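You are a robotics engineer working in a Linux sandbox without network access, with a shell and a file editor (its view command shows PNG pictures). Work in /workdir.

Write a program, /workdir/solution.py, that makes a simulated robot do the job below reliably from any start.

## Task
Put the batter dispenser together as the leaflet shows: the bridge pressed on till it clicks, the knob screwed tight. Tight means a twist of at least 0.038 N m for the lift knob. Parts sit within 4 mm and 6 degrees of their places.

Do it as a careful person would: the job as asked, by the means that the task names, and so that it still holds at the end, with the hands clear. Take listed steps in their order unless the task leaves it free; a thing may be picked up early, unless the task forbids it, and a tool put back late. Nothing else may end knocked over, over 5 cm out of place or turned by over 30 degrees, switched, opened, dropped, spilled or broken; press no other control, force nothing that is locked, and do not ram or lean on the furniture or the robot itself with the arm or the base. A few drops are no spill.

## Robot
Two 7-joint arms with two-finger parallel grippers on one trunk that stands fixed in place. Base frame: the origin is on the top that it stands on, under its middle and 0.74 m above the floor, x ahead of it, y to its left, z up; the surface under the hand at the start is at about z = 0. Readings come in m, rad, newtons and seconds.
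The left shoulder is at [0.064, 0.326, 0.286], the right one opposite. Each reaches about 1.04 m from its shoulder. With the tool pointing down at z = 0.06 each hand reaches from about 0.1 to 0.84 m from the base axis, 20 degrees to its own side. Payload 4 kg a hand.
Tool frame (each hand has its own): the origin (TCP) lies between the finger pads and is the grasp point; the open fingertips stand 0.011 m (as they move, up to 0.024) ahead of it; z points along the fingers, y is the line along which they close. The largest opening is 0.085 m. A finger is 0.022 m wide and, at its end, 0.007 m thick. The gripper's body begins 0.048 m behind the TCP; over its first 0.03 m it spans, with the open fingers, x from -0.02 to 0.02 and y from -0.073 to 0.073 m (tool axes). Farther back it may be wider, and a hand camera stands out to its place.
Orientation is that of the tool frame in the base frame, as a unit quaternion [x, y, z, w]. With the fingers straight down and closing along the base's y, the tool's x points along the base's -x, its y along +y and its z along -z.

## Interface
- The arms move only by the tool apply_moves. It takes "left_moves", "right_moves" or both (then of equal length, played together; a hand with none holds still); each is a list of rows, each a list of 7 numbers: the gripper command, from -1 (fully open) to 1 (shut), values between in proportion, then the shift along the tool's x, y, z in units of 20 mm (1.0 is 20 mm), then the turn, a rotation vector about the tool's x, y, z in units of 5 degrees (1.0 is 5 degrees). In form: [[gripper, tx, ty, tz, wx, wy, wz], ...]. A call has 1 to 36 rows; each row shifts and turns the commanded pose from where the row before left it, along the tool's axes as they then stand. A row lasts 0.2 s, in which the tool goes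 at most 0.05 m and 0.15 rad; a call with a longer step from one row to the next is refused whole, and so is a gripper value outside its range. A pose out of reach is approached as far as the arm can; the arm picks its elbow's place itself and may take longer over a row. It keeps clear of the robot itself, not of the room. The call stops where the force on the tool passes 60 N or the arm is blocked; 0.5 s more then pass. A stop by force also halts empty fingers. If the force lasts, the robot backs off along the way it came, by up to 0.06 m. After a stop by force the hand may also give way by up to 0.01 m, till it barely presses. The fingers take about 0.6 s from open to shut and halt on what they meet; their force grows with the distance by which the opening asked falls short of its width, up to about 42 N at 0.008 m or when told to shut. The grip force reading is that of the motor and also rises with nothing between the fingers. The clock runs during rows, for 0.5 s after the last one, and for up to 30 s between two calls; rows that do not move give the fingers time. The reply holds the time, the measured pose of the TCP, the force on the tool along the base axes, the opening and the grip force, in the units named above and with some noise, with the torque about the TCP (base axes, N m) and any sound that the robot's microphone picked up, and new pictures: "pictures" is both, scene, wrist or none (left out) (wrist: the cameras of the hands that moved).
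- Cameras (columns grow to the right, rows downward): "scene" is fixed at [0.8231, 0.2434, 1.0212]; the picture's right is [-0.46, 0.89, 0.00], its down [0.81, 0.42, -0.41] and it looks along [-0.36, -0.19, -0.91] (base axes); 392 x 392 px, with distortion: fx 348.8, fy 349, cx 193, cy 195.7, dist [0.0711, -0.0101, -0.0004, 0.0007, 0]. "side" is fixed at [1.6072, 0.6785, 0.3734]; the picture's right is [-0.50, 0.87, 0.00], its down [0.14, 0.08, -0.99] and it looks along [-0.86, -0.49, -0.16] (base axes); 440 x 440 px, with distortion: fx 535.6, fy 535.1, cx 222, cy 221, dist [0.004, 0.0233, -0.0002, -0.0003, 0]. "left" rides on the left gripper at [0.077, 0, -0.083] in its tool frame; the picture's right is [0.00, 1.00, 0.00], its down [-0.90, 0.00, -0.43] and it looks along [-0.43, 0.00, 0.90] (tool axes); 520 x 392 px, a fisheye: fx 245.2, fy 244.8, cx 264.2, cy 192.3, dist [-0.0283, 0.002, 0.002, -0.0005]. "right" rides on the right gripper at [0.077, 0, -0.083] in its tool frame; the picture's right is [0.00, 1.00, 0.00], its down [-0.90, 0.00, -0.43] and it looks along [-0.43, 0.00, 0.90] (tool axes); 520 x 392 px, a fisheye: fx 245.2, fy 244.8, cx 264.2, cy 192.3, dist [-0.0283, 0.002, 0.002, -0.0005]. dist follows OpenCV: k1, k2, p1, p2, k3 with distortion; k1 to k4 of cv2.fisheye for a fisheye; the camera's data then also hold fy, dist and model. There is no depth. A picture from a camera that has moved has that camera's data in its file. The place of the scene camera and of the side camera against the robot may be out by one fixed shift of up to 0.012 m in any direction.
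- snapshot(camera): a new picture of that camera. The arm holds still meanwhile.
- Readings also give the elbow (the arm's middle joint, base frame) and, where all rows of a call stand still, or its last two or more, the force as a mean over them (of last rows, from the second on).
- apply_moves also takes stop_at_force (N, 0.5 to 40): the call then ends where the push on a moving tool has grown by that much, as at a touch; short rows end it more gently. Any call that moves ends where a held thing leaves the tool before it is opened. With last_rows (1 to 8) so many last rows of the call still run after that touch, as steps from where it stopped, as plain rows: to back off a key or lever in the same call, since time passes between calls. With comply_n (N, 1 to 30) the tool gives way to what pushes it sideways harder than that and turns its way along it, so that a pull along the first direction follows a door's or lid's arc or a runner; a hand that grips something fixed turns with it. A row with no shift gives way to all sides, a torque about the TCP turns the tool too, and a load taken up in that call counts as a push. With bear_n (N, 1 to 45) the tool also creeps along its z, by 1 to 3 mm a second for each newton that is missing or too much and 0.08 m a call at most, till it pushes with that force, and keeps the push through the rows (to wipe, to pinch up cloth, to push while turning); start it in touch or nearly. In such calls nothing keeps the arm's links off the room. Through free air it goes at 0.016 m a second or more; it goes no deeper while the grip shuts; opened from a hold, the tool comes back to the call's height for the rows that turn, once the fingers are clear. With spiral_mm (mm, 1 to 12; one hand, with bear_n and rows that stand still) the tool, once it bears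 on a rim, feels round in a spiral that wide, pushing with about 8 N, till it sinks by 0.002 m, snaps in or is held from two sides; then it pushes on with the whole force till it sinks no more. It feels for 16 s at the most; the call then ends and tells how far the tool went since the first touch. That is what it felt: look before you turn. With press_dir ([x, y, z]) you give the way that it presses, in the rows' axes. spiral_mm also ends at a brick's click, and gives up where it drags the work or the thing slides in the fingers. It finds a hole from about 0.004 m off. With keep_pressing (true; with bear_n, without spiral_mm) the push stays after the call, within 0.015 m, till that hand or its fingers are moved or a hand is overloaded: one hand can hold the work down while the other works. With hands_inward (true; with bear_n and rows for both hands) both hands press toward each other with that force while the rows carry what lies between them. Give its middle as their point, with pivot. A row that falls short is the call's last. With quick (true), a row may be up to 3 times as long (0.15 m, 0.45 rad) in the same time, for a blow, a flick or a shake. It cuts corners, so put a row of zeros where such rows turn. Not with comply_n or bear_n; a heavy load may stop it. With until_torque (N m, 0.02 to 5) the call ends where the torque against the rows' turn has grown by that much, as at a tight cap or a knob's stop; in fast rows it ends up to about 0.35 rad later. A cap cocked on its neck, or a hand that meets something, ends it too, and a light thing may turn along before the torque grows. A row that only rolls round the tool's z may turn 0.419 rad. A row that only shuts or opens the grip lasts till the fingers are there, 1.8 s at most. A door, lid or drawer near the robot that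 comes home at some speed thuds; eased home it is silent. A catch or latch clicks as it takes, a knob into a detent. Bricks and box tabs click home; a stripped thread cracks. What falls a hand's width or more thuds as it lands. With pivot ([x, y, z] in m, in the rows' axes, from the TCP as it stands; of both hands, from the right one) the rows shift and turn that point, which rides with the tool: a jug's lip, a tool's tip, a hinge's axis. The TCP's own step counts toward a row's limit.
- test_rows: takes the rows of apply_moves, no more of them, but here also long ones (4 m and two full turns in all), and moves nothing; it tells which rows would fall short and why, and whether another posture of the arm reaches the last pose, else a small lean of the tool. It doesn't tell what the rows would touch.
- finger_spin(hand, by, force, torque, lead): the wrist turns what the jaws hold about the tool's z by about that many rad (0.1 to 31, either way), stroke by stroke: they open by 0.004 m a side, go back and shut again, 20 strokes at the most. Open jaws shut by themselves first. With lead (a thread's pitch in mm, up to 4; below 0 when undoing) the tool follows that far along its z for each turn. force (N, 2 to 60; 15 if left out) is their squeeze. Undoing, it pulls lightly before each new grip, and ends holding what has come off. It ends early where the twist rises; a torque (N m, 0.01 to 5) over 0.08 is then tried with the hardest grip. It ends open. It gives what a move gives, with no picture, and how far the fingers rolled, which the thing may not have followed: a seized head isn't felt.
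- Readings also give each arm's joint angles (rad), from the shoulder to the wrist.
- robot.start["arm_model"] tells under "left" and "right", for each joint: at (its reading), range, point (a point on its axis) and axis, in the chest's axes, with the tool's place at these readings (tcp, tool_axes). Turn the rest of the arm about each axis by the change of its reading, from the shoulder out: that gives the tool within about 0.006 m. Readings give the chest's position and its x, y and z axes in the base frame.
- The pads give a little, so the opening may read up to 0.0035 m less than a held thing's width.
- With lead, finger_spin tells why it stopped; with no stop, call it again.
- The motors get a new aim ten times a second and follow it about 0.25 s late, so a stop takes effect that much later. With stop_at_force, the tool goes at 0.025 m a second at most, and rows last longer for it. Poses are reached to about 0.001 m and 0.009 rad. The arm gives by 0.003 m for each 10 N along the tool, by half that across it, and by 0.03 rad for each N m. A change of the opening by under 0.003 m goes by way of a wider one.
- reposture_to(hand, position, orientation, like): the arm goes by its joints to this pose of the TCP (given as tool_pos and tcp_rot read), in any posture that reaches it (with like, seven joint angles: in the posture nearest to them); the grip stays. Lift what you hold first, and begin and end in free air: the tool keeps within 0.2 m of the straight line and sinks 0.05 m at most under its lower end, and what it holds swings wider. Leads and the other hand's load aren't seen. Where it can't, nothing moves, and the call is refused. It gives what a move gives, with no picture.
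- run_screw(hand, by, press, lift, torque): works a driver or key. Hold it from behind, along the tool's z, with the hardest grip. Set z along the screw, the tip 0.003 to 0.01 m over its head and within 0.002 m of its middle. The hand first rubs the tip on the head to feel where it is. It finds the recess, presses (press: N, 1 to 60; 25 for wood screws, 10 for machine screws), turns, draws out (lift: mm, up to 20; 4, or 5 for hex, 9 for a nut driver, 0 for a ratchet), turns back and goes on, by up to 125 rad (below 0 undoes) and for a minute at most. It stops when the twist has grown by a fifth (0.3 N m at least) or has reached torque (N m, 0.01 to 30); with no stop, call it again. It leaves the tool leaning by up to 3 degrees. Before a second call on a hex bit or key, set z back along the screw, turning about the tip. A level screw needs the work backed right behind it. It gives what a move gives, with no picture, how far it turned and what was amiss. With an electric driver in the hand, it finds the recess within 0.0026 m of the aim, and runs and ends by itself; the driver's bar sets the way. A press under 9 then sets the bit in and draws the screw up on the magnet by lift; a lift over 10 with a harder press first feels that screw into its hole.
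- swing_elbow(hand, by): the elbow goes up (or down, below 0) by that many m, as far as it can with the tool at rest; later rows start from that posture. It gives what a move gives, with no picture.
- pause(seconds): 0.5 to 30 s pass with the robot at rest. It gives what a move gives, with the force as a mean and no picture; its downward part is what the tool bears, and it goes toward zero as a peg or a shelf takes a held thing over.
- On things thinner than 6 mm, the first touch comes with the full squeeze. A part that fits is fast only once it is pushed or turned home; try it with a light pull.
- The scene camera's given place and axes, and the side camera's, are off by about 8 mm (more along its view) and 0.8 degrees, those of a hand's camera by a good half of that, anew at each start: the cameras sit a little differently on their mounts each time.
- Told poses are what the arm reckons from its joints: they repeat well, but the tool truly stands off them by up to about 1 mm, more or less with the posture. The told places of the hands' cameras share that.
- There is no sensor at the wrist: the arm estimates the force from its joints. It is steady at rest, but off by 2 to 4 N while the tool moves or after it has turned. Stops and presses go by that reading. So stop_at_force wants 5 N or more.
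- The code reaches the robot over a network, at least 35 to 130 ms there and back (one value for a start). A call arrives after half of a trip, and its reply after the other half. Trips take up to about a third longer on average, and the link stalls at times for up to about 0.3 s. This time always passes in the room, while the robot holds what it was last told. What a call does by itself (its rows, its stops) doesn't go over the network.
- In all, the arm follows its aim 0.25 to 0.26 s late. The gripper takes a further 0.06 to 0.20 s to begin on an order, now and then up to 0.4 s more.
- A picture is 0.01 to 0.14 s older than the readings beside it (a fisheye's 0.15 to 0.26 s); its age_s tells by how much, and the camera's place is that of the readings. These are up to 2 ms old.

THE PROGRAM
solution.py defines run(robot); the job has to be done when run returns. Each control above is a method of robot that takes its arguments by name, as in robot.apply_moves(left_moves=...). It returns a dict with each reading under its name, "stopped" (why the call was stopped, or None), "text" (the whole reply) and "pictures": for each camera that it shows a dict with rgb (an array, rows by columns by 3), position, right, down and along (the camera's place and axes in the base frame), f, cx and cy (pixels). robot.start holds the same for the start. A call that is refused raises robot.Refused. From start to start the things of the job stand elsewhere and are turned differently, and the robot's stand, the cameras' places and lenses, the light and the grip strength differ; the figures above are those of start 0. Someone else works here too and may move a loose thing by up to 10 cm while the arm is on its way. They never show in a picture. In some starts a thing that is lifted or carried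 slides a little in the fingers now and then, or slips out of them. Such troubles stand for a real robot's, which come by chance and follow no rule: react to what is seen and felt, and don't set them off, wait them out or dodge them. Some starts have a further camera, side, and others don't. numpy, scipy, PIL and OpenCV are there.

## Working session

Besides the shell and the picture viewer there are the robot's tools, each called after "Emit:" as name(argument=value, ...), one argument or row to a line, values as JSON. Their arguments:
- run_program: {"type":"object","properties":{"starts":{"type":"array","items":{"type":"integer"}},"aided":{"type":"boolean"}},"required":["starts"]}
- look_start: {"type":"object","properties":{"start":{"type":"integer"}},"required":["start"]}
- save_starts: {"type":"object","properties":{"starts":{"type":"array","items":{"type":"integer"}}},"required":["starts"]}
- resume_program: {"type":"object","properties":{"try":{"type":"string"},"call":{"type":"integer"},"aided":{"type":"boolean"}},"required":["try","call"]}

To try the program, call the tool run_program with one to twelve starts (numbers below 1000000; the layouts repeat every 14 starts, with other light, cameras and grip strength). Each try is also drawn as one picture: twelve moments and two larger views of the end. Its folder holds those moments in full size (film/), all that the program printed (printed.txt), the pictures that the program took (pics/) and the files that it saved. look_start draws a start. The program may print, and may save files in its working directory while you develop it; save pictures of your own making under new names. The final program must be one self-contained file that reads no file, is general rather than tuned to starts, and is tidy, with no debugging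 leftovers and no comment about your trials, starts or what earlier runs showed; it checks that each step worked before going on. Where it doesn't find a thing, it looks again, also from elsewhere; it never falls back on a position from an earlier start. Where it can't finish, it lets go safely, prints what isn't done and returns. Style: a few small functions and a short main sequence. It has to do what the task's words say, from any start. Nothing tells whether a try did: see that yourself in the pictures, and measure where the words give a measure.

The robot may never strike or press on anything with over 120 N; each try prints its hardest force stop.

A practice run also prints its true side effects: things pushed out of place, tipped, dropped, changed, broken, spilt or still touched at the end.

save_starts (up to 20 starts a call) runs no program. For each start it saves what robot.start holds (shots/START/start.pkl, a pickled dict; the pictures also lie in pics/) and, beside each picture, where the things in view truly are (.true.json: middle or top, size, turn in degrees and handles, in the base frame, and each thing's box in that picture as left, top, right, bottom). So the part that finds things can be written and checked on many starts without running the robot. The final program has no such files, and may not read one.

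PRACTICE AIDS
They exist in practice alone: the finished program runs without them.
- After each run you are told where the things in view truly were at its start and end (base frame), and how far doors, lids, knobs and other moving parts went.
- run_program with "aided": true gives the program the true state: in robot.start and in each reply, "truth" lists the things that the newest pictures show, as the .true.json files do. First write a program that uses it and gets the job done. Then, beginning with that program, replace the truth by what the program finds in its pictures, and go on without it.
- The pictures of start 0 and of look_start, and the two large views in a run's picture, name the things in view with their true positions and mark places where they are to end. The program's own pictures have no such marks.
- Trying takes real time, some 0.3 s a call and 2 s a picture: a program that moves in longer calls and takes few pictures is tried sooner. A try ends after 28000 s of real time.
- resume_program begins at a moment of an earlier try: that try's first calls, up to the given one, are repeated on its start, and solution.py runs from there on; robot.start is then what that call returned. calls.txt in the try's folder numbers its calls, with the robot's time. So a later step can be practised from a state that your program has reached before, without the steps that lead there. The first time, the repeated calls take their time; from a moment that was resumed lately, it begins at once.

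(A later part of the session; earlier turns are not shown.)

Emit:
run_program(
  starts=[112,113,114,115,116,117,118,119,122,123,124,125],
  aided=true,
)

```text
start 112: the program ran to its end; ended at 1714 s after 858 calls; force stops 0; side effects: none; picture: runs/044_start112/film.png
truly, at the start (base frame, m): dispenser stand middle [0.475, 0.078, 0.089], turned -98.0 degrees; drip cup middle [0.422, -0.071, 0.015], turned -139.0 degrees; hoop bracket middle [0.682, 0.133, 0.017], turned -9.0 degrees; batter hopper middle [0.869, -0.015, 0.069], turned -171.0 degrees; valve rod middle [0.223, -0.084, 0.096], turned -175.0 degrees; valve spring middle [0.181, -0.088, 0.045], turned -175.0 degrees; guide bridge middle [0.292, 0.152, 0.014], turned -169.0 degrees; lift knob middle [0.139, -0.091, 0.04], turned -175.0 degrees; leaflet middle [0.608, -0.313, 0.133], turned -179.0 degrees; parts block middle [0.181, -0.088, 0.023], turned -175.0 degrees
truly, at the end (base frame, m): dispenser stand middle [0.475, 0.078, 0.089], turned -98.0 degrees; drip cup middle [0.461, 0.08, 0.027], turned -41.0 degrees; hoop bracket middle [0.478, 0.077, 0.156], turned -98.0 degrees; batter hopper middle [0.46, 0.081, 0.113], turned 125.0 degrees; valve rod middle [0.459, 0.081, 0.145], turned 60.0 degrees; valve spring middle [0.459, 0.082, 0.153], turned -135.0 degrees; guide bridge middle [0.459, 0.081, 0.177], turned 80.0 degrees; lift knob middle [0.476, 0.087, 0.12], turned -18.0 degrees
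Trying again: the rod slipped out.
Trying again: the knob slipped out.
Trying again: the knob is not where it was.
Trying again: the knob was not found.
Trying again: the hand did not get to the knob.
Trying again: the knob was not found.
Trying again: the hand did not get to the knob.
Trying again: the hand did not get to the knob.
Trying again: the knob was not found.
Trying again: the knob was not found.
Trying again: the hand did not get to the knob.
Not done: too many tries failed. Not mounted: knob.

start 113: the program ran to its end; ended at 1187 s after 487 calls; force stops 0; side effects: none; picture: runs/044_start113/film.png
truly, at the start (base frame, m): dispenser stand middle [0.263, 0.077, 0.089], turned -84.0 degrees; drip cup middle [0.401, 0.022, 0.015], turned 10.0 degrees; hoop bracket middle [0.222, 0.264, 0.017], turned -72.0 degrees; batter hopper middle [0.255, 0.456, 0.069], turned -105.0 degrees; valve rod middle [0.268, -0.212, 0.096], turned -114.0 degrees; valve spring middle [0.251, -0.25, 0.045], turned -114.0 degrees; guide bridge middle [0.117, 0.02, 0.014], turned -61.0 degrees; lift knob middle [0.234, -0.289, 0.04], turned -114.0 degrees; draining pot middle [0.255, 0.456, 0.052], turned -105.0 degrees; leaflet middle [0.587, 0.073, 0.133], turned -88.0 degrees; parts block middle [0.251, -0.25, 0.023], turned -114.0 degrees
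truly, at the end (base frame, m): dispenser stand middle [0.263, 0.077, 0.089], turned -84.0 degrees; drip cup middle [0.248, 0.076, 0.027], turned -49.0 degrees; hoop bracket middle [0.265, 0.078, 0.156], turned -84.0 degrees; batter hopper middle [0.247, 0.076, 0.113], turned 170.0 degrees; valve rod middle [0.246, 0.076, 0.145], turned -105.0 degrees; valve spring middle [0.247, 0.076, 0.153], turned -94.0 degrees; guide bridge middle [0.246, 0.076, 0.177], turned 97.0 degrees; lift knob middle [0.245, 0.076, 0.239], turned -103.0 degrees
Trying again: the cup slipped out.
Trying again: the bridge slipped out.

start 114: the program ran to its end; ended at 1107 s after 711 calls; force stops 0; side effects: none; picture: runs/044_start114/film.png
truly, at the start (base frame, m): dispenser stand middle [0.213, 0.133, 0.089], turned -159.0 degrees; drip cup middle [0.396, 0.11, 0.015], turned -114.0 degrees; hoop bracket middle [0.44, -0.066, 0.017], turned -65.0 degrees; batter hopper middle [0.829, -0.073, 0.069], turned -153.0 degrees; valve rod middle [0.174, -0.097, 0.096], turned -170.0 degrees; valve spring middle [0.133, -0.105, 0.045], turned -170.0 degrees; guide bridge middle [0.551, 0.132, 0.014], turned 51.0 degrees; lift knob middle [0.091, -0.112, 0.04], turned -170.0 degrees; leaflet middle [0.597, -0.281, 0.133], turned -177.0 degrees; parts block middle [0.133, -0.105, 0.023], turned -170.0 degrees; draining pot middle [0.829, -0.073, 0.052], turned -153.0 degrees
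truly, at the end (base frame, m): dispenser stand middle [0.213, 0.133, 0.089], turned -159.0 degrees; drip cup middle [0.207, 0.147, 0.027], turned -89.0 degrees; hoop bracket middle [0.44, -0.066, 0.017], turned -65.0 degrees; batter hopper middle [0.829, -0.073, 0.069], turned -153.0 degrees; valve rod middle [0.174, -0.097, 0.096], turned -170.0 degrees; valve spring middle [0.133, -0.105, 0.045], turned -170.0 degrees; guide bridge middle [0.551, 0.132, 0.014], turned 51.0 degrees; lift knob middle [0.091, -0.112, 0.04], turned -170.0 degrees
Trying again: the cup slipped out.
Trying again: the cup was not found.
Trying again: the left arm found no way.
Trying again: the cup was not found.
Trying again: the cup was not found.
Trying again: the left arm found no way.
Trying again: the left arm found no way.
Trying again: the cup was not found.
Trying again: the left arm found no way.
Trying again: the cup is not where it was.
Not done: too many tries failed. Not mounted: cup, hoop, hopper, rod, spring, bridge, knob.

start 115: the program ran to its end; ended at 1214 s after 503 calls; force stops 0; side effects: none; picture: runs/044_start115/film.png
truly, at the start (base frame, m): dispenser stand middle [0.548, -0.087, 0.089], turned -80.0 degrees; drip cup middle [0.1, 0.101, 0.015], turned -130.0 degrees; hoop bracket middle [0.498, 0.202, 0.017], turned -161.0 degrees; batter hopper middle [0.836, 0.065, 0.069], turned -163.0 degrees; valve rod middle [0.324, -0.095, 0.096], turned -166.0 degrees; valve spring middle [0.283, -0.105, 0.045], turned -166.0 degrees; guide bridge middle [0.375, 0.014, 0.014], turned -114.0 degrees; lift knob middle [0.242, -0.115, 0.04], turned -166.0 degrees; leaflet middle [0.433, -0.321, 0.133], turned 179.0 degrees;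 parts block middle [0.283, -0.105, 0.023], turned -166.0 degrees
truly, at the end (base frame, m): dispenser stand middle [0.548, -0.087, 0.089], turned -80.0 degrees; drip cup middle [0.533, -0.091, 0.027], turned 105.0 degrees; hoop bracket middle [0.55, -0.087, 0.156], turned -80.0 degrees; batter hopper middle [0.533, -0.09, 0.113], turned -180.0 degrees; valve rod middle [0.532, -0.09, 0.145], turned -168.0 degrees; valve spring middle [0.531, -0.09, 0.153], turned -162.0 degrees; guide bridge middle [0.532, -0.09, 0.177], turned -79.0 degrees; lift knob middle [0.531, -0.09, 0.239], turned -173.0 degrees
Trying again: the hoop slipped out.
Trying again: the spring slipped out.

start 116: the program ran to its end; ended at 1243 s after 546 calls; force stops 0; side effects: none; picture: runs/044_start116/film.png
truly, at the start (base frame, m): dispenser stand middle [0.289, 0.02, 0.089], turned -66.0 degrees; drip cup middle [0.141, -0.178, 0.015], turned -8.0 degrees; hoop bracket middle [0.343, 0.283, 0.017], turned 95.0 degrees; batter hopper middle [0.317, 0.512, 0.069], turned -68.0 degrees; valve rod middle [0.356, -0.239, 0.096], turned -60.0 degrees; valve spring middle [0.377, -0.276, 0.045], turned -60.0 degrees; guide bridge middle [0.431, -0.08, 0.014], turned -94.0 degrees; lift knob middle [0.398, -0.312, 0.04], turned -60.0 degrees; leaflet middle [0.61, 0.187, 0.133], turned -94.0 degrees; parts block middle [0.377, -0.276, 0.023], turned -60.0 degrees; draining pot middle [0.317, 0.512, 0.052], turned -68.0 degrees
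truly, at the end (base frame, m): dispenser stand middle [0.289, 0.02, 0.089], turned -66.0 degrees; drip cup middle [0.276, 0.015, 0.027], turned -114.0 degrees; hoop bracket middle [0.291, 0.022, 0.156], turned -66.0 degrees; batter hopper middle [0.274, 0.014, 0.113], turned 135.0 degrees; valve rod middle [0.274, 0.014, 0.145], turned -50.0 degrees; valve spring middle [0.273, 0.015, 0.153], turned -43.0 degrees; guide bridge middle [0.273, 0.014, 0.177], turned -65.0 degrees; lift knob middle [0.272, 0.013, 0.239], turned -5.0 degrees
Trying again: the cup slipped out.
Trying again: the hoop is not where it was.
Trying again: the hopper slipped out.

start 117: the program ran to its end; ended at 1811 s after 834 calls; force stops 0; side effects: none; picture: runs/044_start117/film.png
truly, at the start (base frame, m): dispenser stand middle [0.225, 0.053, 0.089], turned -124.0 degrees; drip cup middle [0.172, -0.103, 0.015], turned 148.0 degrees; hoop bracket middle [0.271, 0.291, 0.017], turned -75.0 degrees; batter hopper middle [0.379, 0.492, 0.069], turned -63.0 degrees; valve rod middle [0.338, -0.162, 0.096], turned -90.0 degrees; valve spring middle [0.338, -0.204, 0.045], turned -90.0 degrees; guide bridge middle [0.476, -0.263, 0.014], turned -8.0 degrees; lift knob middle [0.337, -0.246, 0.04], turned -90.0 degrees; parts block middle [0.338, -0.204, 0.023], turned -90.0 degrees; leaflet middle [0.521, 0.053, 0.133], turned -90.0 degrees; draining pot middle [0.379, 0.492, 0.052], turned -63.0 degrees
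truly, at the end (base frame, m): dispenser stand middle [0.225, 0.053, 0.089], turned -124.0 degrees; drip cup middle [0.213, 0.06, 0.027], turned -1.0 degrees; hoop bracket middle [0.227, 0.051, 0.156], turned -123.0 degrees; batter hopper middle [0.211, 0.061, 0.113], turned 124.0 degrees; valve rod middle [0.21, 0.061, 0.145], turned -105.0 degrees; valve spring middle [0.209, 0.061, 0.153], turned -80.0 degrees; guide bridge middle [0.211, 0.061, 0.177], turned -122.0 degrees; lift knob middle [0.209, 0.062, 0.239], turned 164.0 degrees
Trying again: the cup slipped out.
Trying again: the hoop slipped out.
Trying again: the hopper slipped out.
Trying again: the rod slipped out.
Trying again: the bridge is not where it was.
Trying again: the knob slipped out.
Trying again: the knob slipped out.
Trying again: the knob slipped out.
Trying again: the knob is not where it was.

start 118: the program ran to its end; ended at 1343 s after 559 calls; force stops 0; side effects: none; picture: runs/044_start118/film.png
truly, at the start (base frame, m): dispenser stand middle [0.231, 0.011, 0.089], turned 78.0 degrees; drip cup middle [0.391, -0.237, 0.015], turned 91.0 degrees; hoop bracket middle [0.285, 0.221, 0.017], turned 54.0 degrees; batter hopper middle [0.264, 0.411, 0.069], turned -104.0 degrees; valve rod middle [0.289, -0.224, 0.096], turned -103.0 degrees; valve spring middle [0.28, -0.265, 0.045], turned -103.0 degrees; guide bridge middle [0.255, -0.127, 0.014], turned -150.0 degrees; lift knob middle [0.27, -0.306, 0.04], turned -103.0 degrees; leaflet middle [0.501, 0.025, 0.133], turned -90.0 degrees; parts block middle [0.28, -0.265, 0.023], turned -103.0 degrees; draining pot middle [0.264, 0.411, 0.052], turned -104.0 degrees
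truly, at the end (base frame, m): dispenser stand middle [0.231, 0.011, 0.089], turned 78.0 degrees; drip cup middle [0.245, 0.008, 0.027], turned 109.0 degrees; hoop bracket middle [0.229, 0.011, 0.156], turned 78.0 degrees; batter hopper middle [0.246, 0.007, 0.113], turned 169.0 degrees; valve rod middle [0.247, 0.007, 0.145], turned -110.0 degrees; valve spring middle [0.247, 0.006, 0.153], turned -106.0 degrees; guide bridge middle [0.247, 0.007, 0.177], turned 78.0 degrees; lift knob middle [0.249, 0.006, 0.239], turned -74.0 degrees
Trying again: the bridge slipped out.
Trying again: the knob slipped out.

start 119: the program ran to its end; ended at 1260 s after 517 calls; force stops 0; side effects: none; picture: runs/044_start119/film.png
truly, at the start (base frame, m): dispenser stand middle [0.177, 0.027, 0.089], turned 86.0 degrees; drip cup middle [0.354, 0.062, 0.015], turned -29.0 degrees; hoop bracket middle [0.264, 0.251, 0.017], turned 31.0 degrees; batter hopper middle [0.196, 0.507, 0.069], turned -74.0 degrees; valve rod middle [0.316, -0.207, 0.096], turned -57.0 degrees; valve spring middle [0.339, -0.242, 0.045], turned -57.0 degrees; guide bridge middle [0.2, -0.147, 0.014], turned -114.0 degrees; lift knob middle [0.362, -0.277, 0.04], turned -57.0 degrees; leaflet middle [0.568, 0.158, 0.133], turned -91.0 degrees; parts block middle [0.339, -0.242, 0.023], turned -57.0 degrees
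truly, at the end (base frame, m): dispenser stand middle [0.177, 0.027, 0.089], turned 86.0 degrees; drip cup middle [0.192, 0.026, 0.027], turned -34.0 degrees; hoop bracket middle [0.174, 0.027, 0.156], turned 86.0 degrees; batter hopper middle [0.191, 0.026, 0.113], turned 159.0 degrees; valve rod middle [0.192, 0.027, 0.145], turned -62.0 degrees; valve spring middle [0.193, 0.026, 0.153], turned -51.0 degrees; guide bridge middle [0.192, 0.026, 0.177], turned 87.0 degrees; lift knob middle [0.194, 0.026, 0.239], turned -59.0 degrees
Trying again: the hoop slipped out.
Trying again: the bridge slipped out.

start 122: the program ran to its end; ended at 2062 s after 952 calls; force stops 0; side effects: none; picture: runs/044_start122/film.png
truly, at the start (base frame, m): dispenser stand middle [0.441, -0.08, 0.089], turned 118.0 degrees; drip cup middle [0.147, 0.038, 0.015], turned 144.0 degrees; hoop bracket middle [0.63, 0.17, 0.017], turned -131.0 degrees; batter hopper middle [0.915, 0.005, 0.069], turned -174.0 degrees; valve rod middle [0.202, -0.141, 0.096], turned -170.0 degrees; valve spring middle [0.161, -0.149, 0.045], turned -170.0 degrees; guide bridge middle [0.36, 0.175, 0.014], turned 15.0 degrees; lift knob middle [0.12, -0.156, 0.04], turned -170.0 degrees; leaflet middle [0.485, -0.318, 0.133], turned 180.0 degrees; parts block middle [0.161, -0.149, 0.023], turned -170.0 degrees
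truly, at the end (base frame, m): dispenser stand middle [0.441, -0.08, 0.089], turned 118.0 degrees; drip cup middle [0.455, -0.073, 0.027], turned 66.0 degrees; hoop bracket middle [0.439, -0.081, 0.156], turned 118.0 degrees; batter hopper middle [0.455, -0.073, 0.113], turned -177.0 degrees; valve rod middle [0.488, -0.064, 0.176], turned -59.0 degrees; valve spring middle [0.161, -0.149, 0.045], turned -170.0 degrees; guide bridge middle [0.36, 0.175, 0.014], turned 15.0 degrees; lift knob middle [0.119, -0.156, 0.04], turned -170.0 degrees
Trying again: the hopper slipped out.
Trying again: the hopper was not found.
Trying again: the hopper is not where it was.
Trying again: the rod slipped out.
Trying again: the rod was not found.
Trying again: the rod was not found.
Trying again: the rod was not found.
Trying again: the rod was not found.
Trying again: the rod was not found.
Trying again: the rod was not found.
Trying again: the fingers missed the rod.
Trying again: the rod was not found.
Trying again: the rod was not found.
Not done: too many tries failed. Not mounted: rod, spring, bridge, knob.

start 123: the program ran to its end; ended at 1340 s after 566 calls; force stops 0; side effects: none; picture: runs/044_start123/film.png
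truly, at the start (base frame, m): dispenser stand middle [0.504, 0.098, 0.089], turned -3.0 degrees; drip cup middle [0.372, 0.182, 0.015], turned -67.0 degrees; hoop bracket middle [0.728, 0.054, 0.017], turned 90.0 degrees; batter hopper middle [0.906, -0.095, 0.069], turned -153.0 degrees; valve rod middle [0.298, -0.146, 0.096], turned 172.0 degrees; valve spring middle [0.256, -0.14, 0.045], turned 172.0 degrees; guide bridge middle [0.33, -0.018, 0.014], turned 56.0 degrees; lift knob middle [0.215, -0.135, 0.04], turned 172.0 degrees; leaflet middle [0.442, -0.315, 0.133], turned -176.0 degrees; parts block middle [0.257, -0.14, 0.023], turned 172.0 degrees
truly, at the end (base frame, m): dispenser stand middle [0.504, 0.098, 0.089], turned -3.0 degrees; drip cup middle [0.503, 0.083, 0.027], turned -160.0 degrees; hoop bracket middle [0.504, 0.101, 0.156], turned -3.0 degrees; batter hopper middle [0.503, 0.085, 0.113], turned -99.0 degrees; valve rod middle [0.503, 0.084, 0.145], turned -163.0 degrees; valve spring middle [0.503, 0.084, 0.153], turned 6.0 degrees; guide bridge middle [0.502, 0.084, 0.177], turned 175.0 degrees; lift knob middle [0.503, 0.083, 0.239], turned -145.0 degrees
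Trying again: the spring slipped out.
Trying again: the bridge slipped out.

start 124: the program ran to its end; ended at 1197 s after 511 calls; force stops 0; side effects: none; picture: runs/044_start124/film.png
truly, at the start (base frame, m): dispenser stand middle [0.22, 0.225, 0.089], turned -93.0 degrees; drip cup middle [0.495, -0.122, 0.015], turned -38.0 degrees; hoop bracket middle [0.69, 0.136, 0.017], turned -147.0 degrees; batter hopper middle [0.733, -0.126, 0.06], turned 7.0 degrees; valve rod middle [0.314, -0.055, 0.096], turned 152.0 degrees; valve spring middle [0.277, -0.035, 0.045], turned 152.0 degrees; guide bridge middle [0.445, 0.051, 0.014], turned -155.0 degrees; lift knob middle [0.24, -0.016, 0.04], turned 152.0 degrees; parts block middle [0.277, -0.035, 0.023], turned 152.0 degrees; leaflet middle [0.51, -0.305, 0.133], turned -179.0 degrees
truly, at the end (base frame, m): dispenser stand middle [0.22, 0.225, 0.089], turned -93.0 degrees; drip cup middle [0.205, 0.227, 0.027], turned 167.0 degrees; hoop bracket middle [0.222, 0.225, 0.156], turned -93.0 degrees; batter hopper middle [0.206, 0.228, 0.113], turned 43.0 degrees; valve rod middle [0.205, 0.227, 0.145], turned 166.0 degrees; valve spring middle [0.205, 0.228, 0.153], turned 159.0 degrees; guide bridge middle [0.205, 0.228, 0.177], turned -94.0 degrees; lift knob middle [0.204, 0.228, 0.239], turned 155.0 degrees
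Trying again: the hoop slipped out.
Trying again: the hopper slipped out.

start 125: the program ran to its end; ended at 1746 s after 1266 calls; force stops 0; side effects: none; picture: runs/044_start125/film.png
truly, at the start (base frame, m): dispenser stand middle [0.474, 0.011, 0.089], turned 136.0 degrees; drip cup middle [0.297, 0.132, 0.015], turned -70.0 degrees; hoop bracket middle [0.693, 0.057, 0.017], turned 100.0 degrees; batter hopper middle [0.74, -0.109, 0.06], turned -27.0 degrees; valve rod middle [0.308, -0.03, 0.096], turned -173.0 degrees; valve spring middle [0.266, -0.035, 0.045], turned -173.0 degrees; guide bridge middle [0.552, -0.142, 0.014], turned -5.0 degrees; lift knob middle [0.225, -0.04, 0.04], turned -173.0 degrees; leaflet middle [0.514, -0.319, 0.133], turned 177.0 degrees; parts block middle [0.266, -0.035, 0.023], turned -173.0 degrees
truly, at the end (base frame, m): dispenser stand middle [0.474, 0.011, 0.089], turned 136.0 degrees; drip cup middle [0.484, 0.022, 0.027], turned -127.0 degrees; hoop bracket middle [0.472, 0.009, 0.156], turned 136.0 degrees; batter hopper middle [0.485, 0.022, 0.113], turned -67.0 degrees; valve rod middle [0.391, -0.036, 0.088], turned -173.0 degrees; valve spring middle [0.266, -0.035, 0.045], turned -173.0 degrees; guide bridge middle [0.552, -0.142, 0.014], turned -5.0 degrees; lift knob middle [0.225, -0.04, 0.04], turned -173.0 degrees
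Trying again: the cup does not go in.
Trying again: the hoop slipped out.
Trying again: the hoop slipped out.
Trying again: the fingers missed the hoop.
Trying again: the hoop is not where it was.
Trying again: the hoop is not where it was.
Trying again: the fingers missed the hoop.
Trying again: the hopper is not where it was.
Trying again: the rod slipped out.
Trying again: the rod was not found.
Trying again: the hand did not get to the rod.
Trying again: the left arm found no way.
Trying again: the right arm found no way.
Trying again: the left arm found no way.
Trying again: the left arm found no way.
Trying again: the left arm found no way.
Trying again: the left arm found no way.
Trying again: the rod was not found.
Not done: too many tries failed. Not mounted: rod, spring, bridge, knob.
```

```bash
cd /workdir/dev; ./dq 044_start114 230 | head -70; grep "   truth" ../runs/044_start114/dev.txt | head -3
```

```text
drops {'hoop': [3], 'rod': [3]}
== note_clutter from call 57
== cup from call 57
plan cup right cost 1.5 tilt 0
gripped cup #71 218s r [0.3939 0.1102 0.033 ] F [-0.3  2.1 -1.3] M -0.180 w 0.05 40.8 true [0.395, 0.111, 0.015] [0.0, 0.03] -114.0 0
PRINT Trying again: the cup slipped out.
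far cup #98 v22 0.26 err(-222.7 200.9 -2.3) tilt 90.0/0
near cup #98 v22 0.50 err(-9.2 1.9 -6.6) tilt 92.1/0
far cup #138 v34 0.00 err(495.9 -292.9 -12.0) tilt 0.0/0
near cup #138 v34 0.38 err(323.1 -36.0 -0.9) tilt 98.9/0
PRINT Trying again: the cup was not found.
far cup #155 v38 0.29 err(-240.0 210.5 -2.3) tilt 90.0/0
near cup #155 v38 0.51 err(-4.0 0.6 -0.2) tilt 12.8/0
hollow [3.1  3.02 2.16 2.57] cup #155 v38 0.00 err(-4.0 0.6 -0.2) tilt 12.8/0
   REFUSED reposture_to hollow [3.1  3.02 2.16 2.57] cup it found no way there; nothing moved {'position': array([0.38, 0.22, 0.5 ]), 'like': array([ 0.33,  0.1 ,  0.  ,  1.13,  0.  ,  1.91, -2.43])} [0.394, -0.077, 0.058, 0.501, 
   REFUSED reposture_to hollow [3.1  3.02 2.16 2.57] cup it found no way there; nothing moved {'position': array([0.38, 0.22, 0.5 ]), 'like': array([ 0.33,  0.1 ,  0.  ,  1.13,  0.  ,  1.91, -2.43])} [0.358, 0.007, 0.024, 0.822, 0
   REFUSED reposture_to hollow [3.1  3.02 2.16 2.57] cup it found no way there; nothing moved {'position': array([0.38, 0.22, 0.5 ]), 'like': array([ 0.33,  0.1 ,  0.  ,  1.13,  0.  ,  1.91, -2.43])} [0.358, 0.052, 0.031, 0.976, 0
   REFUSED reposture_to hollow [3.1  3.02 2.16 2.57] cup it found no way there; nothing moved {'position': array([0.41, 0.22, 0.53]), 'like': array([ 0.34,  0.08,  0.01,  1.05,  0.04,  1.87, -2.14])} [0.358, 0.052, 0.031, 0.976, 0
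   REFUSED reposture_to hollow [3.1  3.02 2.16 2.57] cup it found no way there; nothing moved {'position': array([0.42, 0.22, 0.55]), 'like': array([ 0.34,  0.07,  0.01,  1.01,  0.06,  1.84, -2.  ])} [0.358, 0.052, 0.031, 0.976, 0
   REFUSED reposture_to hollow [3.1  3.02 2.16 2.57] cup it found no way there; nothing moved {'position': array([0.41, 0.22, 0.53]), 'like': array([ 0.34,  0.08,  0.01,  1.05,  0.04,  1.87, -2.14])} [0.363, 0.068, 0.033, 0.997, 0
   REFUSED reposture_to hollow [3.1  3.02 2.16 2.57] cup it found no way there; nothing moved {'position': array([0.38, 0.22, 0.5 ]), 'like': array([ 0.33,  0.1 ,  0.  ,  1.13,  0.  ,  1.91, -2.43])} [0.363, 0.068, 0.033, 0.997, 0
   REFUSED reposture_to hollow [3.1  3.02 2.16 2.57] cup it found no way there; nothing moved {'position': array([0.39, 0.22, 0.52]), 'like': array([ 0.34,  0.09,  0.  ,  1.09,  0.02,  1.89, -2.29])} [0.363, 0.068, 0.033, 0.997, 0
   REFUSED reposture_to hollow [3.1  3.02 2.16 2.57] cup it found no way there; nothing moved {'position': array([0.38, 0.22, 0.5 ]), 'like': array([ 0.33,  0.1 ,  0.  ,  1.13,  0.  ,  1.91, -2.43])} [0.363, 0.068, 0.033, 0.997, 0
   REFUSED reposture_to hollow [3.1  3.02 2.16 2.57] cup it found no way there; nothing moved {'position': array([0.38, 0.22, 0.5 ]), 'like': array([ 0.33,  0.1 ,  0.  ,  1.13, -0.  ,  1.91, -2.43])} [0.363, 0.068, 0.033, 0.997, 0
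   REFUSED reposture_to hollow [3.1  3.02 2.16 2.57] cup it found no way there; nothing moved {'position': array([0.4 , 0.22, 0.53]), 'like': array([ 0.35,  0.08,  0.02,  1.06,  0.03,  1.88, -2.2 ])} [0.363, 0.068, 0.033, 0.997, 0
   REFUSED reposture_to hollow [3.1  3.02 2.16 2.57] cup it found no way there; nothing moved {'position': array([0.41, 0.22, 0.54]), 'like': array([ 0.36,  0.08,  0.02,  1.03,  0.05,  1.86, -2.08])} [0.363, 0.068, 0.033, 0.997, 0
   REFUSED reposture_to hollow [3.1  3.02 2.16 2.57] cup it found no way there; nothing moved {'position': array([0.42, 0.23, 0.55]), 'like': array([ 0.36,  0.07,  0.03,  1.01,  0.06,  1.85, -2.02])} [0.363, 0.068, 0.033, 0.997, 0
   REFUSED reposture_to hollow [3.1  3.02 2.16 2.57] cup it found no way there; nothing moved {'position': array([0.42, 0.23, 0.55]), 'like': array([ 0.36,  0.07,  0.03,  1.01,  0.06,  1.85, -1.99])} [0.363, 0.068, 0.033, 0.997, 0
   REFUSED reposture_to hollow [3.1  3.02 2.16 2.57] cup it found no way there; nothing moved {'position': array([0.42, 0.23, 0.55]), 'like': array([ 0.36,  0.07,  0.03,  1.01,  0.06,  1.85, -2.02])} [0.363, 0.068, 0.033, 0.997, 0
   REFUSED reposture_to hollow [3.1  3.02 2.16 2.57] cup it found no way there; nothing moved {'position': array([0.41, 0.22, 0.54]), 'like': array([ 0.36,  0.08,  0.02,  1.03,  0.05,  1.86, -2.08])} [0.363, 0.068, 0.033, 0.997, 0
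   REFUSED reposture_to hollow [3.1  3.02 2.16 2.57] cup it found no way there; nothing moved {'position': array([0.41, 0.22, 0.55]), 'like': array([ 0.36,  0.07,  0.03,  1.02,  0.05,  1.86, -2.05])} [0.363, 0.068, 0.033, 0.997, 0
   REFUSED reposture_to hollow [3.1  3.02 2.16 2.57] cup it found no way there; nothing moved {'position': array([0.41, 0.22, 0.54]), 'like': array([ 0.36,  0.08,  0.02,  1.03,  0.05,  1.86, -2.08])} [0.363, 0.068, 0.033, 0.997, 0
   REFUSED reposture_to hollow [3.1  3.02 2.16 2.57] cup it found no way there; nothing moved {'position': array([0.4 , 0.22, 0.53]), 'like': array([ 0.35,  0.08,  0.02,  1.06,  0.03,  1.88, -2.2 ])} [0.363, 0.068, 0.033, 0.997, 0
   REFUSED reposture_to hollow [3.1  3.02 2.16 2.57] cup it found no way there; nothing moved {'position': array([0.41, 0.22, 0.53]), 'like': array([ 0.35,  0.08,  0.02,  1.05,  0.04,  1.87, -2.14])} [0.363, 0.068, 0.033, 0.997, 0
   REFUSED reposture_to hollow [3.1  3.02 2.16 2.57] cup it found no way there; nothing moved {'position': array([0.41, 0.22, 0.54]), 'like': array([ 0.35,  0.08,  0.02,  1.04,  0.04,  1.87, -2.11])} [0.363, 0.068, 0.033, 0.997, 0
   REFUSED reposture_to hollow [3.1  3.02 2.16 2.57] cup it found no way there; nothing moved {'position': array([0.41, 0.22, 0.53]), 'like': array([ 0.35,  0.08,  0.02,  1.05,  0.04,  1.87, -2.14])} [0.363, 0.068, 0.033, 0.997, 0
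   REFUSED reposture_to hollow [3.1  3.02 2.16 2.57] cup it found no way there; nothing moved {'position': array([0.4 , 0.22, 0.53]), 'like': array([ 0.35,  0.08,  0.02,  1.06,  0.03,  1.88, -2.2 ])} [0.363, 0.068, 0.033, 0.997, 0
   REFUSED reposture_to hollow [3.1  3.02 2.16 2.57] cup it found no way there; nothing moved {'position': array([0.4 , 0.22, 0.53]), 'like': array([ 0.35,  0.08,  0.02,  1.05,  0.04,  1.87, -2.17])} [0.363, 0.068, 0.033, 0.997, 0
   REFUSED reposture_to hollow [3.1  3.02 2.16 2.57] cup it found no way there; nothing moved {'position': array([0.4 , 0.22, 0.53]), 'like': array([ 0.35,  0.08,  0.02,  1.06,  0.03,  1.88, -2.2 ])} [0.363, 0.068, 0.033, 0.997, 0
   REFUSED reposture_to hollow [3.1  3.02 2.16 2.57] cup it found no way there; nothing moved {'position': array([0.38, 0.22, 0.5 ]), 'like': array([ 0.33,  0.1 ,  0.  ,  1.13, -0.  ,  1.91, -2.43])} [0.363, 0.068, 0.033, 0.997, 0
   REFUSED reposture_to hollow [3.1  3.02 2.16 2.57] cup it found no way there; nothing moved {'position': array([0.39, 0.22, 0.51]), 'like': array([ 0.34,  0.09,  0.01,  1.1 ,  0.02,  1.9 , -2.31])} [0.363, 0.068, 0.033, 0.997, 0
   REFUSED reposture_to hollow [3.1  3.02 2.16 2.57] cup it found no way there; nothing moved {'position': array([0.4 , 0.22, 0.52]), 'like': array([ 0.34,  0.09,  0.01,  1.08,  0.02,  1.89, -2.26])} [0.363, 0.068, 0.033, 0.997, 0
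   REFUSED reposture_to hollow [3.1  3.02 2.16 2.57] cup it found no way there; nothing moved {'position': array([0.4 , 0.22, 0.52]), 'like': array([ 0.35,  0.09,  0.01,  1.07,  0.03,  1.88, -2.23])} [0.363, 0.068, 0.033, 0.997, 0
   REFUSED reposture_to hollow [3.1  3.02 2.16 2.57] cup it found no way there; nothing moved {'position': array([0.4 , 0.22, 0.52]), 'like': array([ 0.34,  0.09,  0.01,  1.08,  0.02,  1.89, -2.26])} [0.363, 0.068, 0.033, 0.997, 0
   REFUSED reposture_to hollow [3.1  3.02 2.16 2.57] cup it found no way there; nothing moved {'position': array([0.39, 0.22, 0.51]), 'like': array([ 0.34,  0.09,  0.01,  1.1 ,  0.02,  1.9 , -2.31])} [0.363, 0.068, 0.033, 0.997, 0
   REFUSED reposture_to hollow [3.1  3.02 2.16 2.57] cup it found no way there; nothing moved {'position': array([0.39, 0.22, 0.52]), 'like': array([ 0.34,  0.09,  0.01,  1.09,  0.02,  1.89, -2.28])} [0.363, 0.068, 0.033, 0.997, 0
   REFUSED reposture_to hollow [3.1  3.02 2.16 2.57] cup it found no way there; nothing moved {'position': array([0.39, 0.22, 0.51]), 'like': array([ 0.34,  0.09,  0.01,  1.1 ,  0.02,  1.9 , -2.31])} [0.363, 0.068, 0.033, 0.997, 0
   REFUSED reposture_to hollow [3.1  3.02 2.16 2.57] cup it found no way there; nothing moved {'position': array([0.38, 0.22, 0.5 ]), 'like': array([ 0.33,  0.1 ,  0.  ,  1.13, -0.  ,  1.91, -2.43])} [0.363, 0.068, 0.033, 0.997, 0
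   REFUSED reposture_to hollow [3.1  3.02 2.16 2.57] cup it found no way there; nothing moved {'position': array([0.39, 0.22, 0.51]), 'like': array([ 0.34,  0.1 ,  0.  ,  1.11,  0.01,  1.9 , -2.37])} [0.363, 0.068, 0.033, 0.997, 0
   REFUSED reposture_to hollow [3.1  3.02 2.16 2.57] cup it found no way there; nothing moved {'position': array([0.39, 0.22, 0.51]), 'like': array([ 0.34,  0.09,  0.01,  1.1 ,  0.01,  1.9 , -2.34])} [0.363, 0.068, 0.033, 0.997, 0
   REFUSED reposture_to hollow [3.1  3.02 2.16 2.57] cup it found no way there; nothing moved {'position': array([0.39, 0.22, 0.51]), 'like': array([ 0.34,  0.1 ,  0.  ,  1.11,  0.01,  1.9 , -2.37])} [0.363, 0.068, 0.033, 0.997, 0
   REFUSED reposture_to hollow [3.1  3.02 2.16 2.57] cup it found no way there; nothing moved {'position': array([0.38, 0.22, 0.5 ]), 'like': array([ 0.33,  0.1 ,  0.  ,  1.13, -0.  ,  1.91, -2.43])} [0.363, 0.068, 0.033, 0.997, 0
   REFUSED reposture_to hollow [3.1  3.02 2.16 2.57] cup it found no way there; nothing moved {'position': array([0.38, 0.22, 0.5 ]), 'like': array([ 0.33,  0.1 ,  0.  ,  1.12,  0.  ,  1.91, -2.4 ])} [0.363, 0.068, 0.033, 0.997, 0
   REFUSED reposture_to hollow [3.1  3.02 2.16 2.57] cup it found no way there; nothing moved {'position': array([0.38, 0.22, 0.5 ]), 'like': array([ 0.33,  0.1 ,  0.  ,  1.13, -0.  ,  1.91, -2.43])} [0.363, 0.068, 0.033, 0.997, 0
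PRINT Trying again: the left arm found no way.
far cup #196 v42 0.26 err(-223.9 201.1 -2.3) tilt 90.0/0
near cup #196 v42 0.49 err(-8.3 2.9 -5.1) tilt 91.5/0
far cup #236 v54 0.14 err(488.1 -289.9 -2.3) tilt 90.0/0
near cup #236 v54 0.30 err(315.8 -34.6 4.1) tilt 84.2/0
PRINT Trying again: the cup was not found.
far cup #254 v58 0.08 err(-217.2 207.1 -2.3) tilt 90.0/0
near cup #254 v58 0.48 err(-2.2 3.2 -0.7) tilt 12.0/0
hollow [4.48 3.   2.29 3.65] cup #254 v58 0.00 err(-2.2 3.2 -0.7) tilt 12.0/0
far cup #294 v70 0.16 err(499.6 -289.0 -2.3) tilt 90.0/0
near cup #294 v70 0.27 err(317.6 -38.2 13.3) tilt 89.3/0
PRINT Trying again: the cup was not found.
far cup #311 v74 0.21 err(-222.6 218.2 -2.3) tilt 90.0/0
near cup #311 v74 0.52 err(-2.9 1.8 0.7) tilt 11.3/0
hollow [3.24 4.23 3.29 2.81] cup #311 v74 0.00 err(-2.9 1.8 0.7) tilt 11.3/0
   REFUSED reposture_to hollow [3.24 4.23 3.29 2.81] cup it found no way there; nothing moved {'position': array([0.38, 0.22, 0.5 ]), 'like': array([ 0.33,  0.1 ,  0.  ,  1.13,  0.  ,  1.91, -2.43])} [0.398, -0.084, 0.058, 0.511, 
   truth {'name': 'drip cup', 'centre': [0.207, 0.147, 0.027], 'size': [0.05, 0.05, 0.03], 'yaw': -89.0, 'tilt': 0, 'foot_top_z': [0.012, 0.042]}
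   truth {'name': 'drip cup', 'centre': [0.207, 0.147, 0.027], 'size': [0.05, 0.05, 0.03], 'yaw': -89.0, 'tilt': 0, 'foot_top_z': [0.012, 0.042]}
   truth {'name': 'drip cup', 'centre': [0.207, 0.147, 0.027], 'size': [0.05, 0.05, 0.03], 'yaw': -89.0, 'tilt': 0, 'foot_top_z': [0.012, 0.042]}
```

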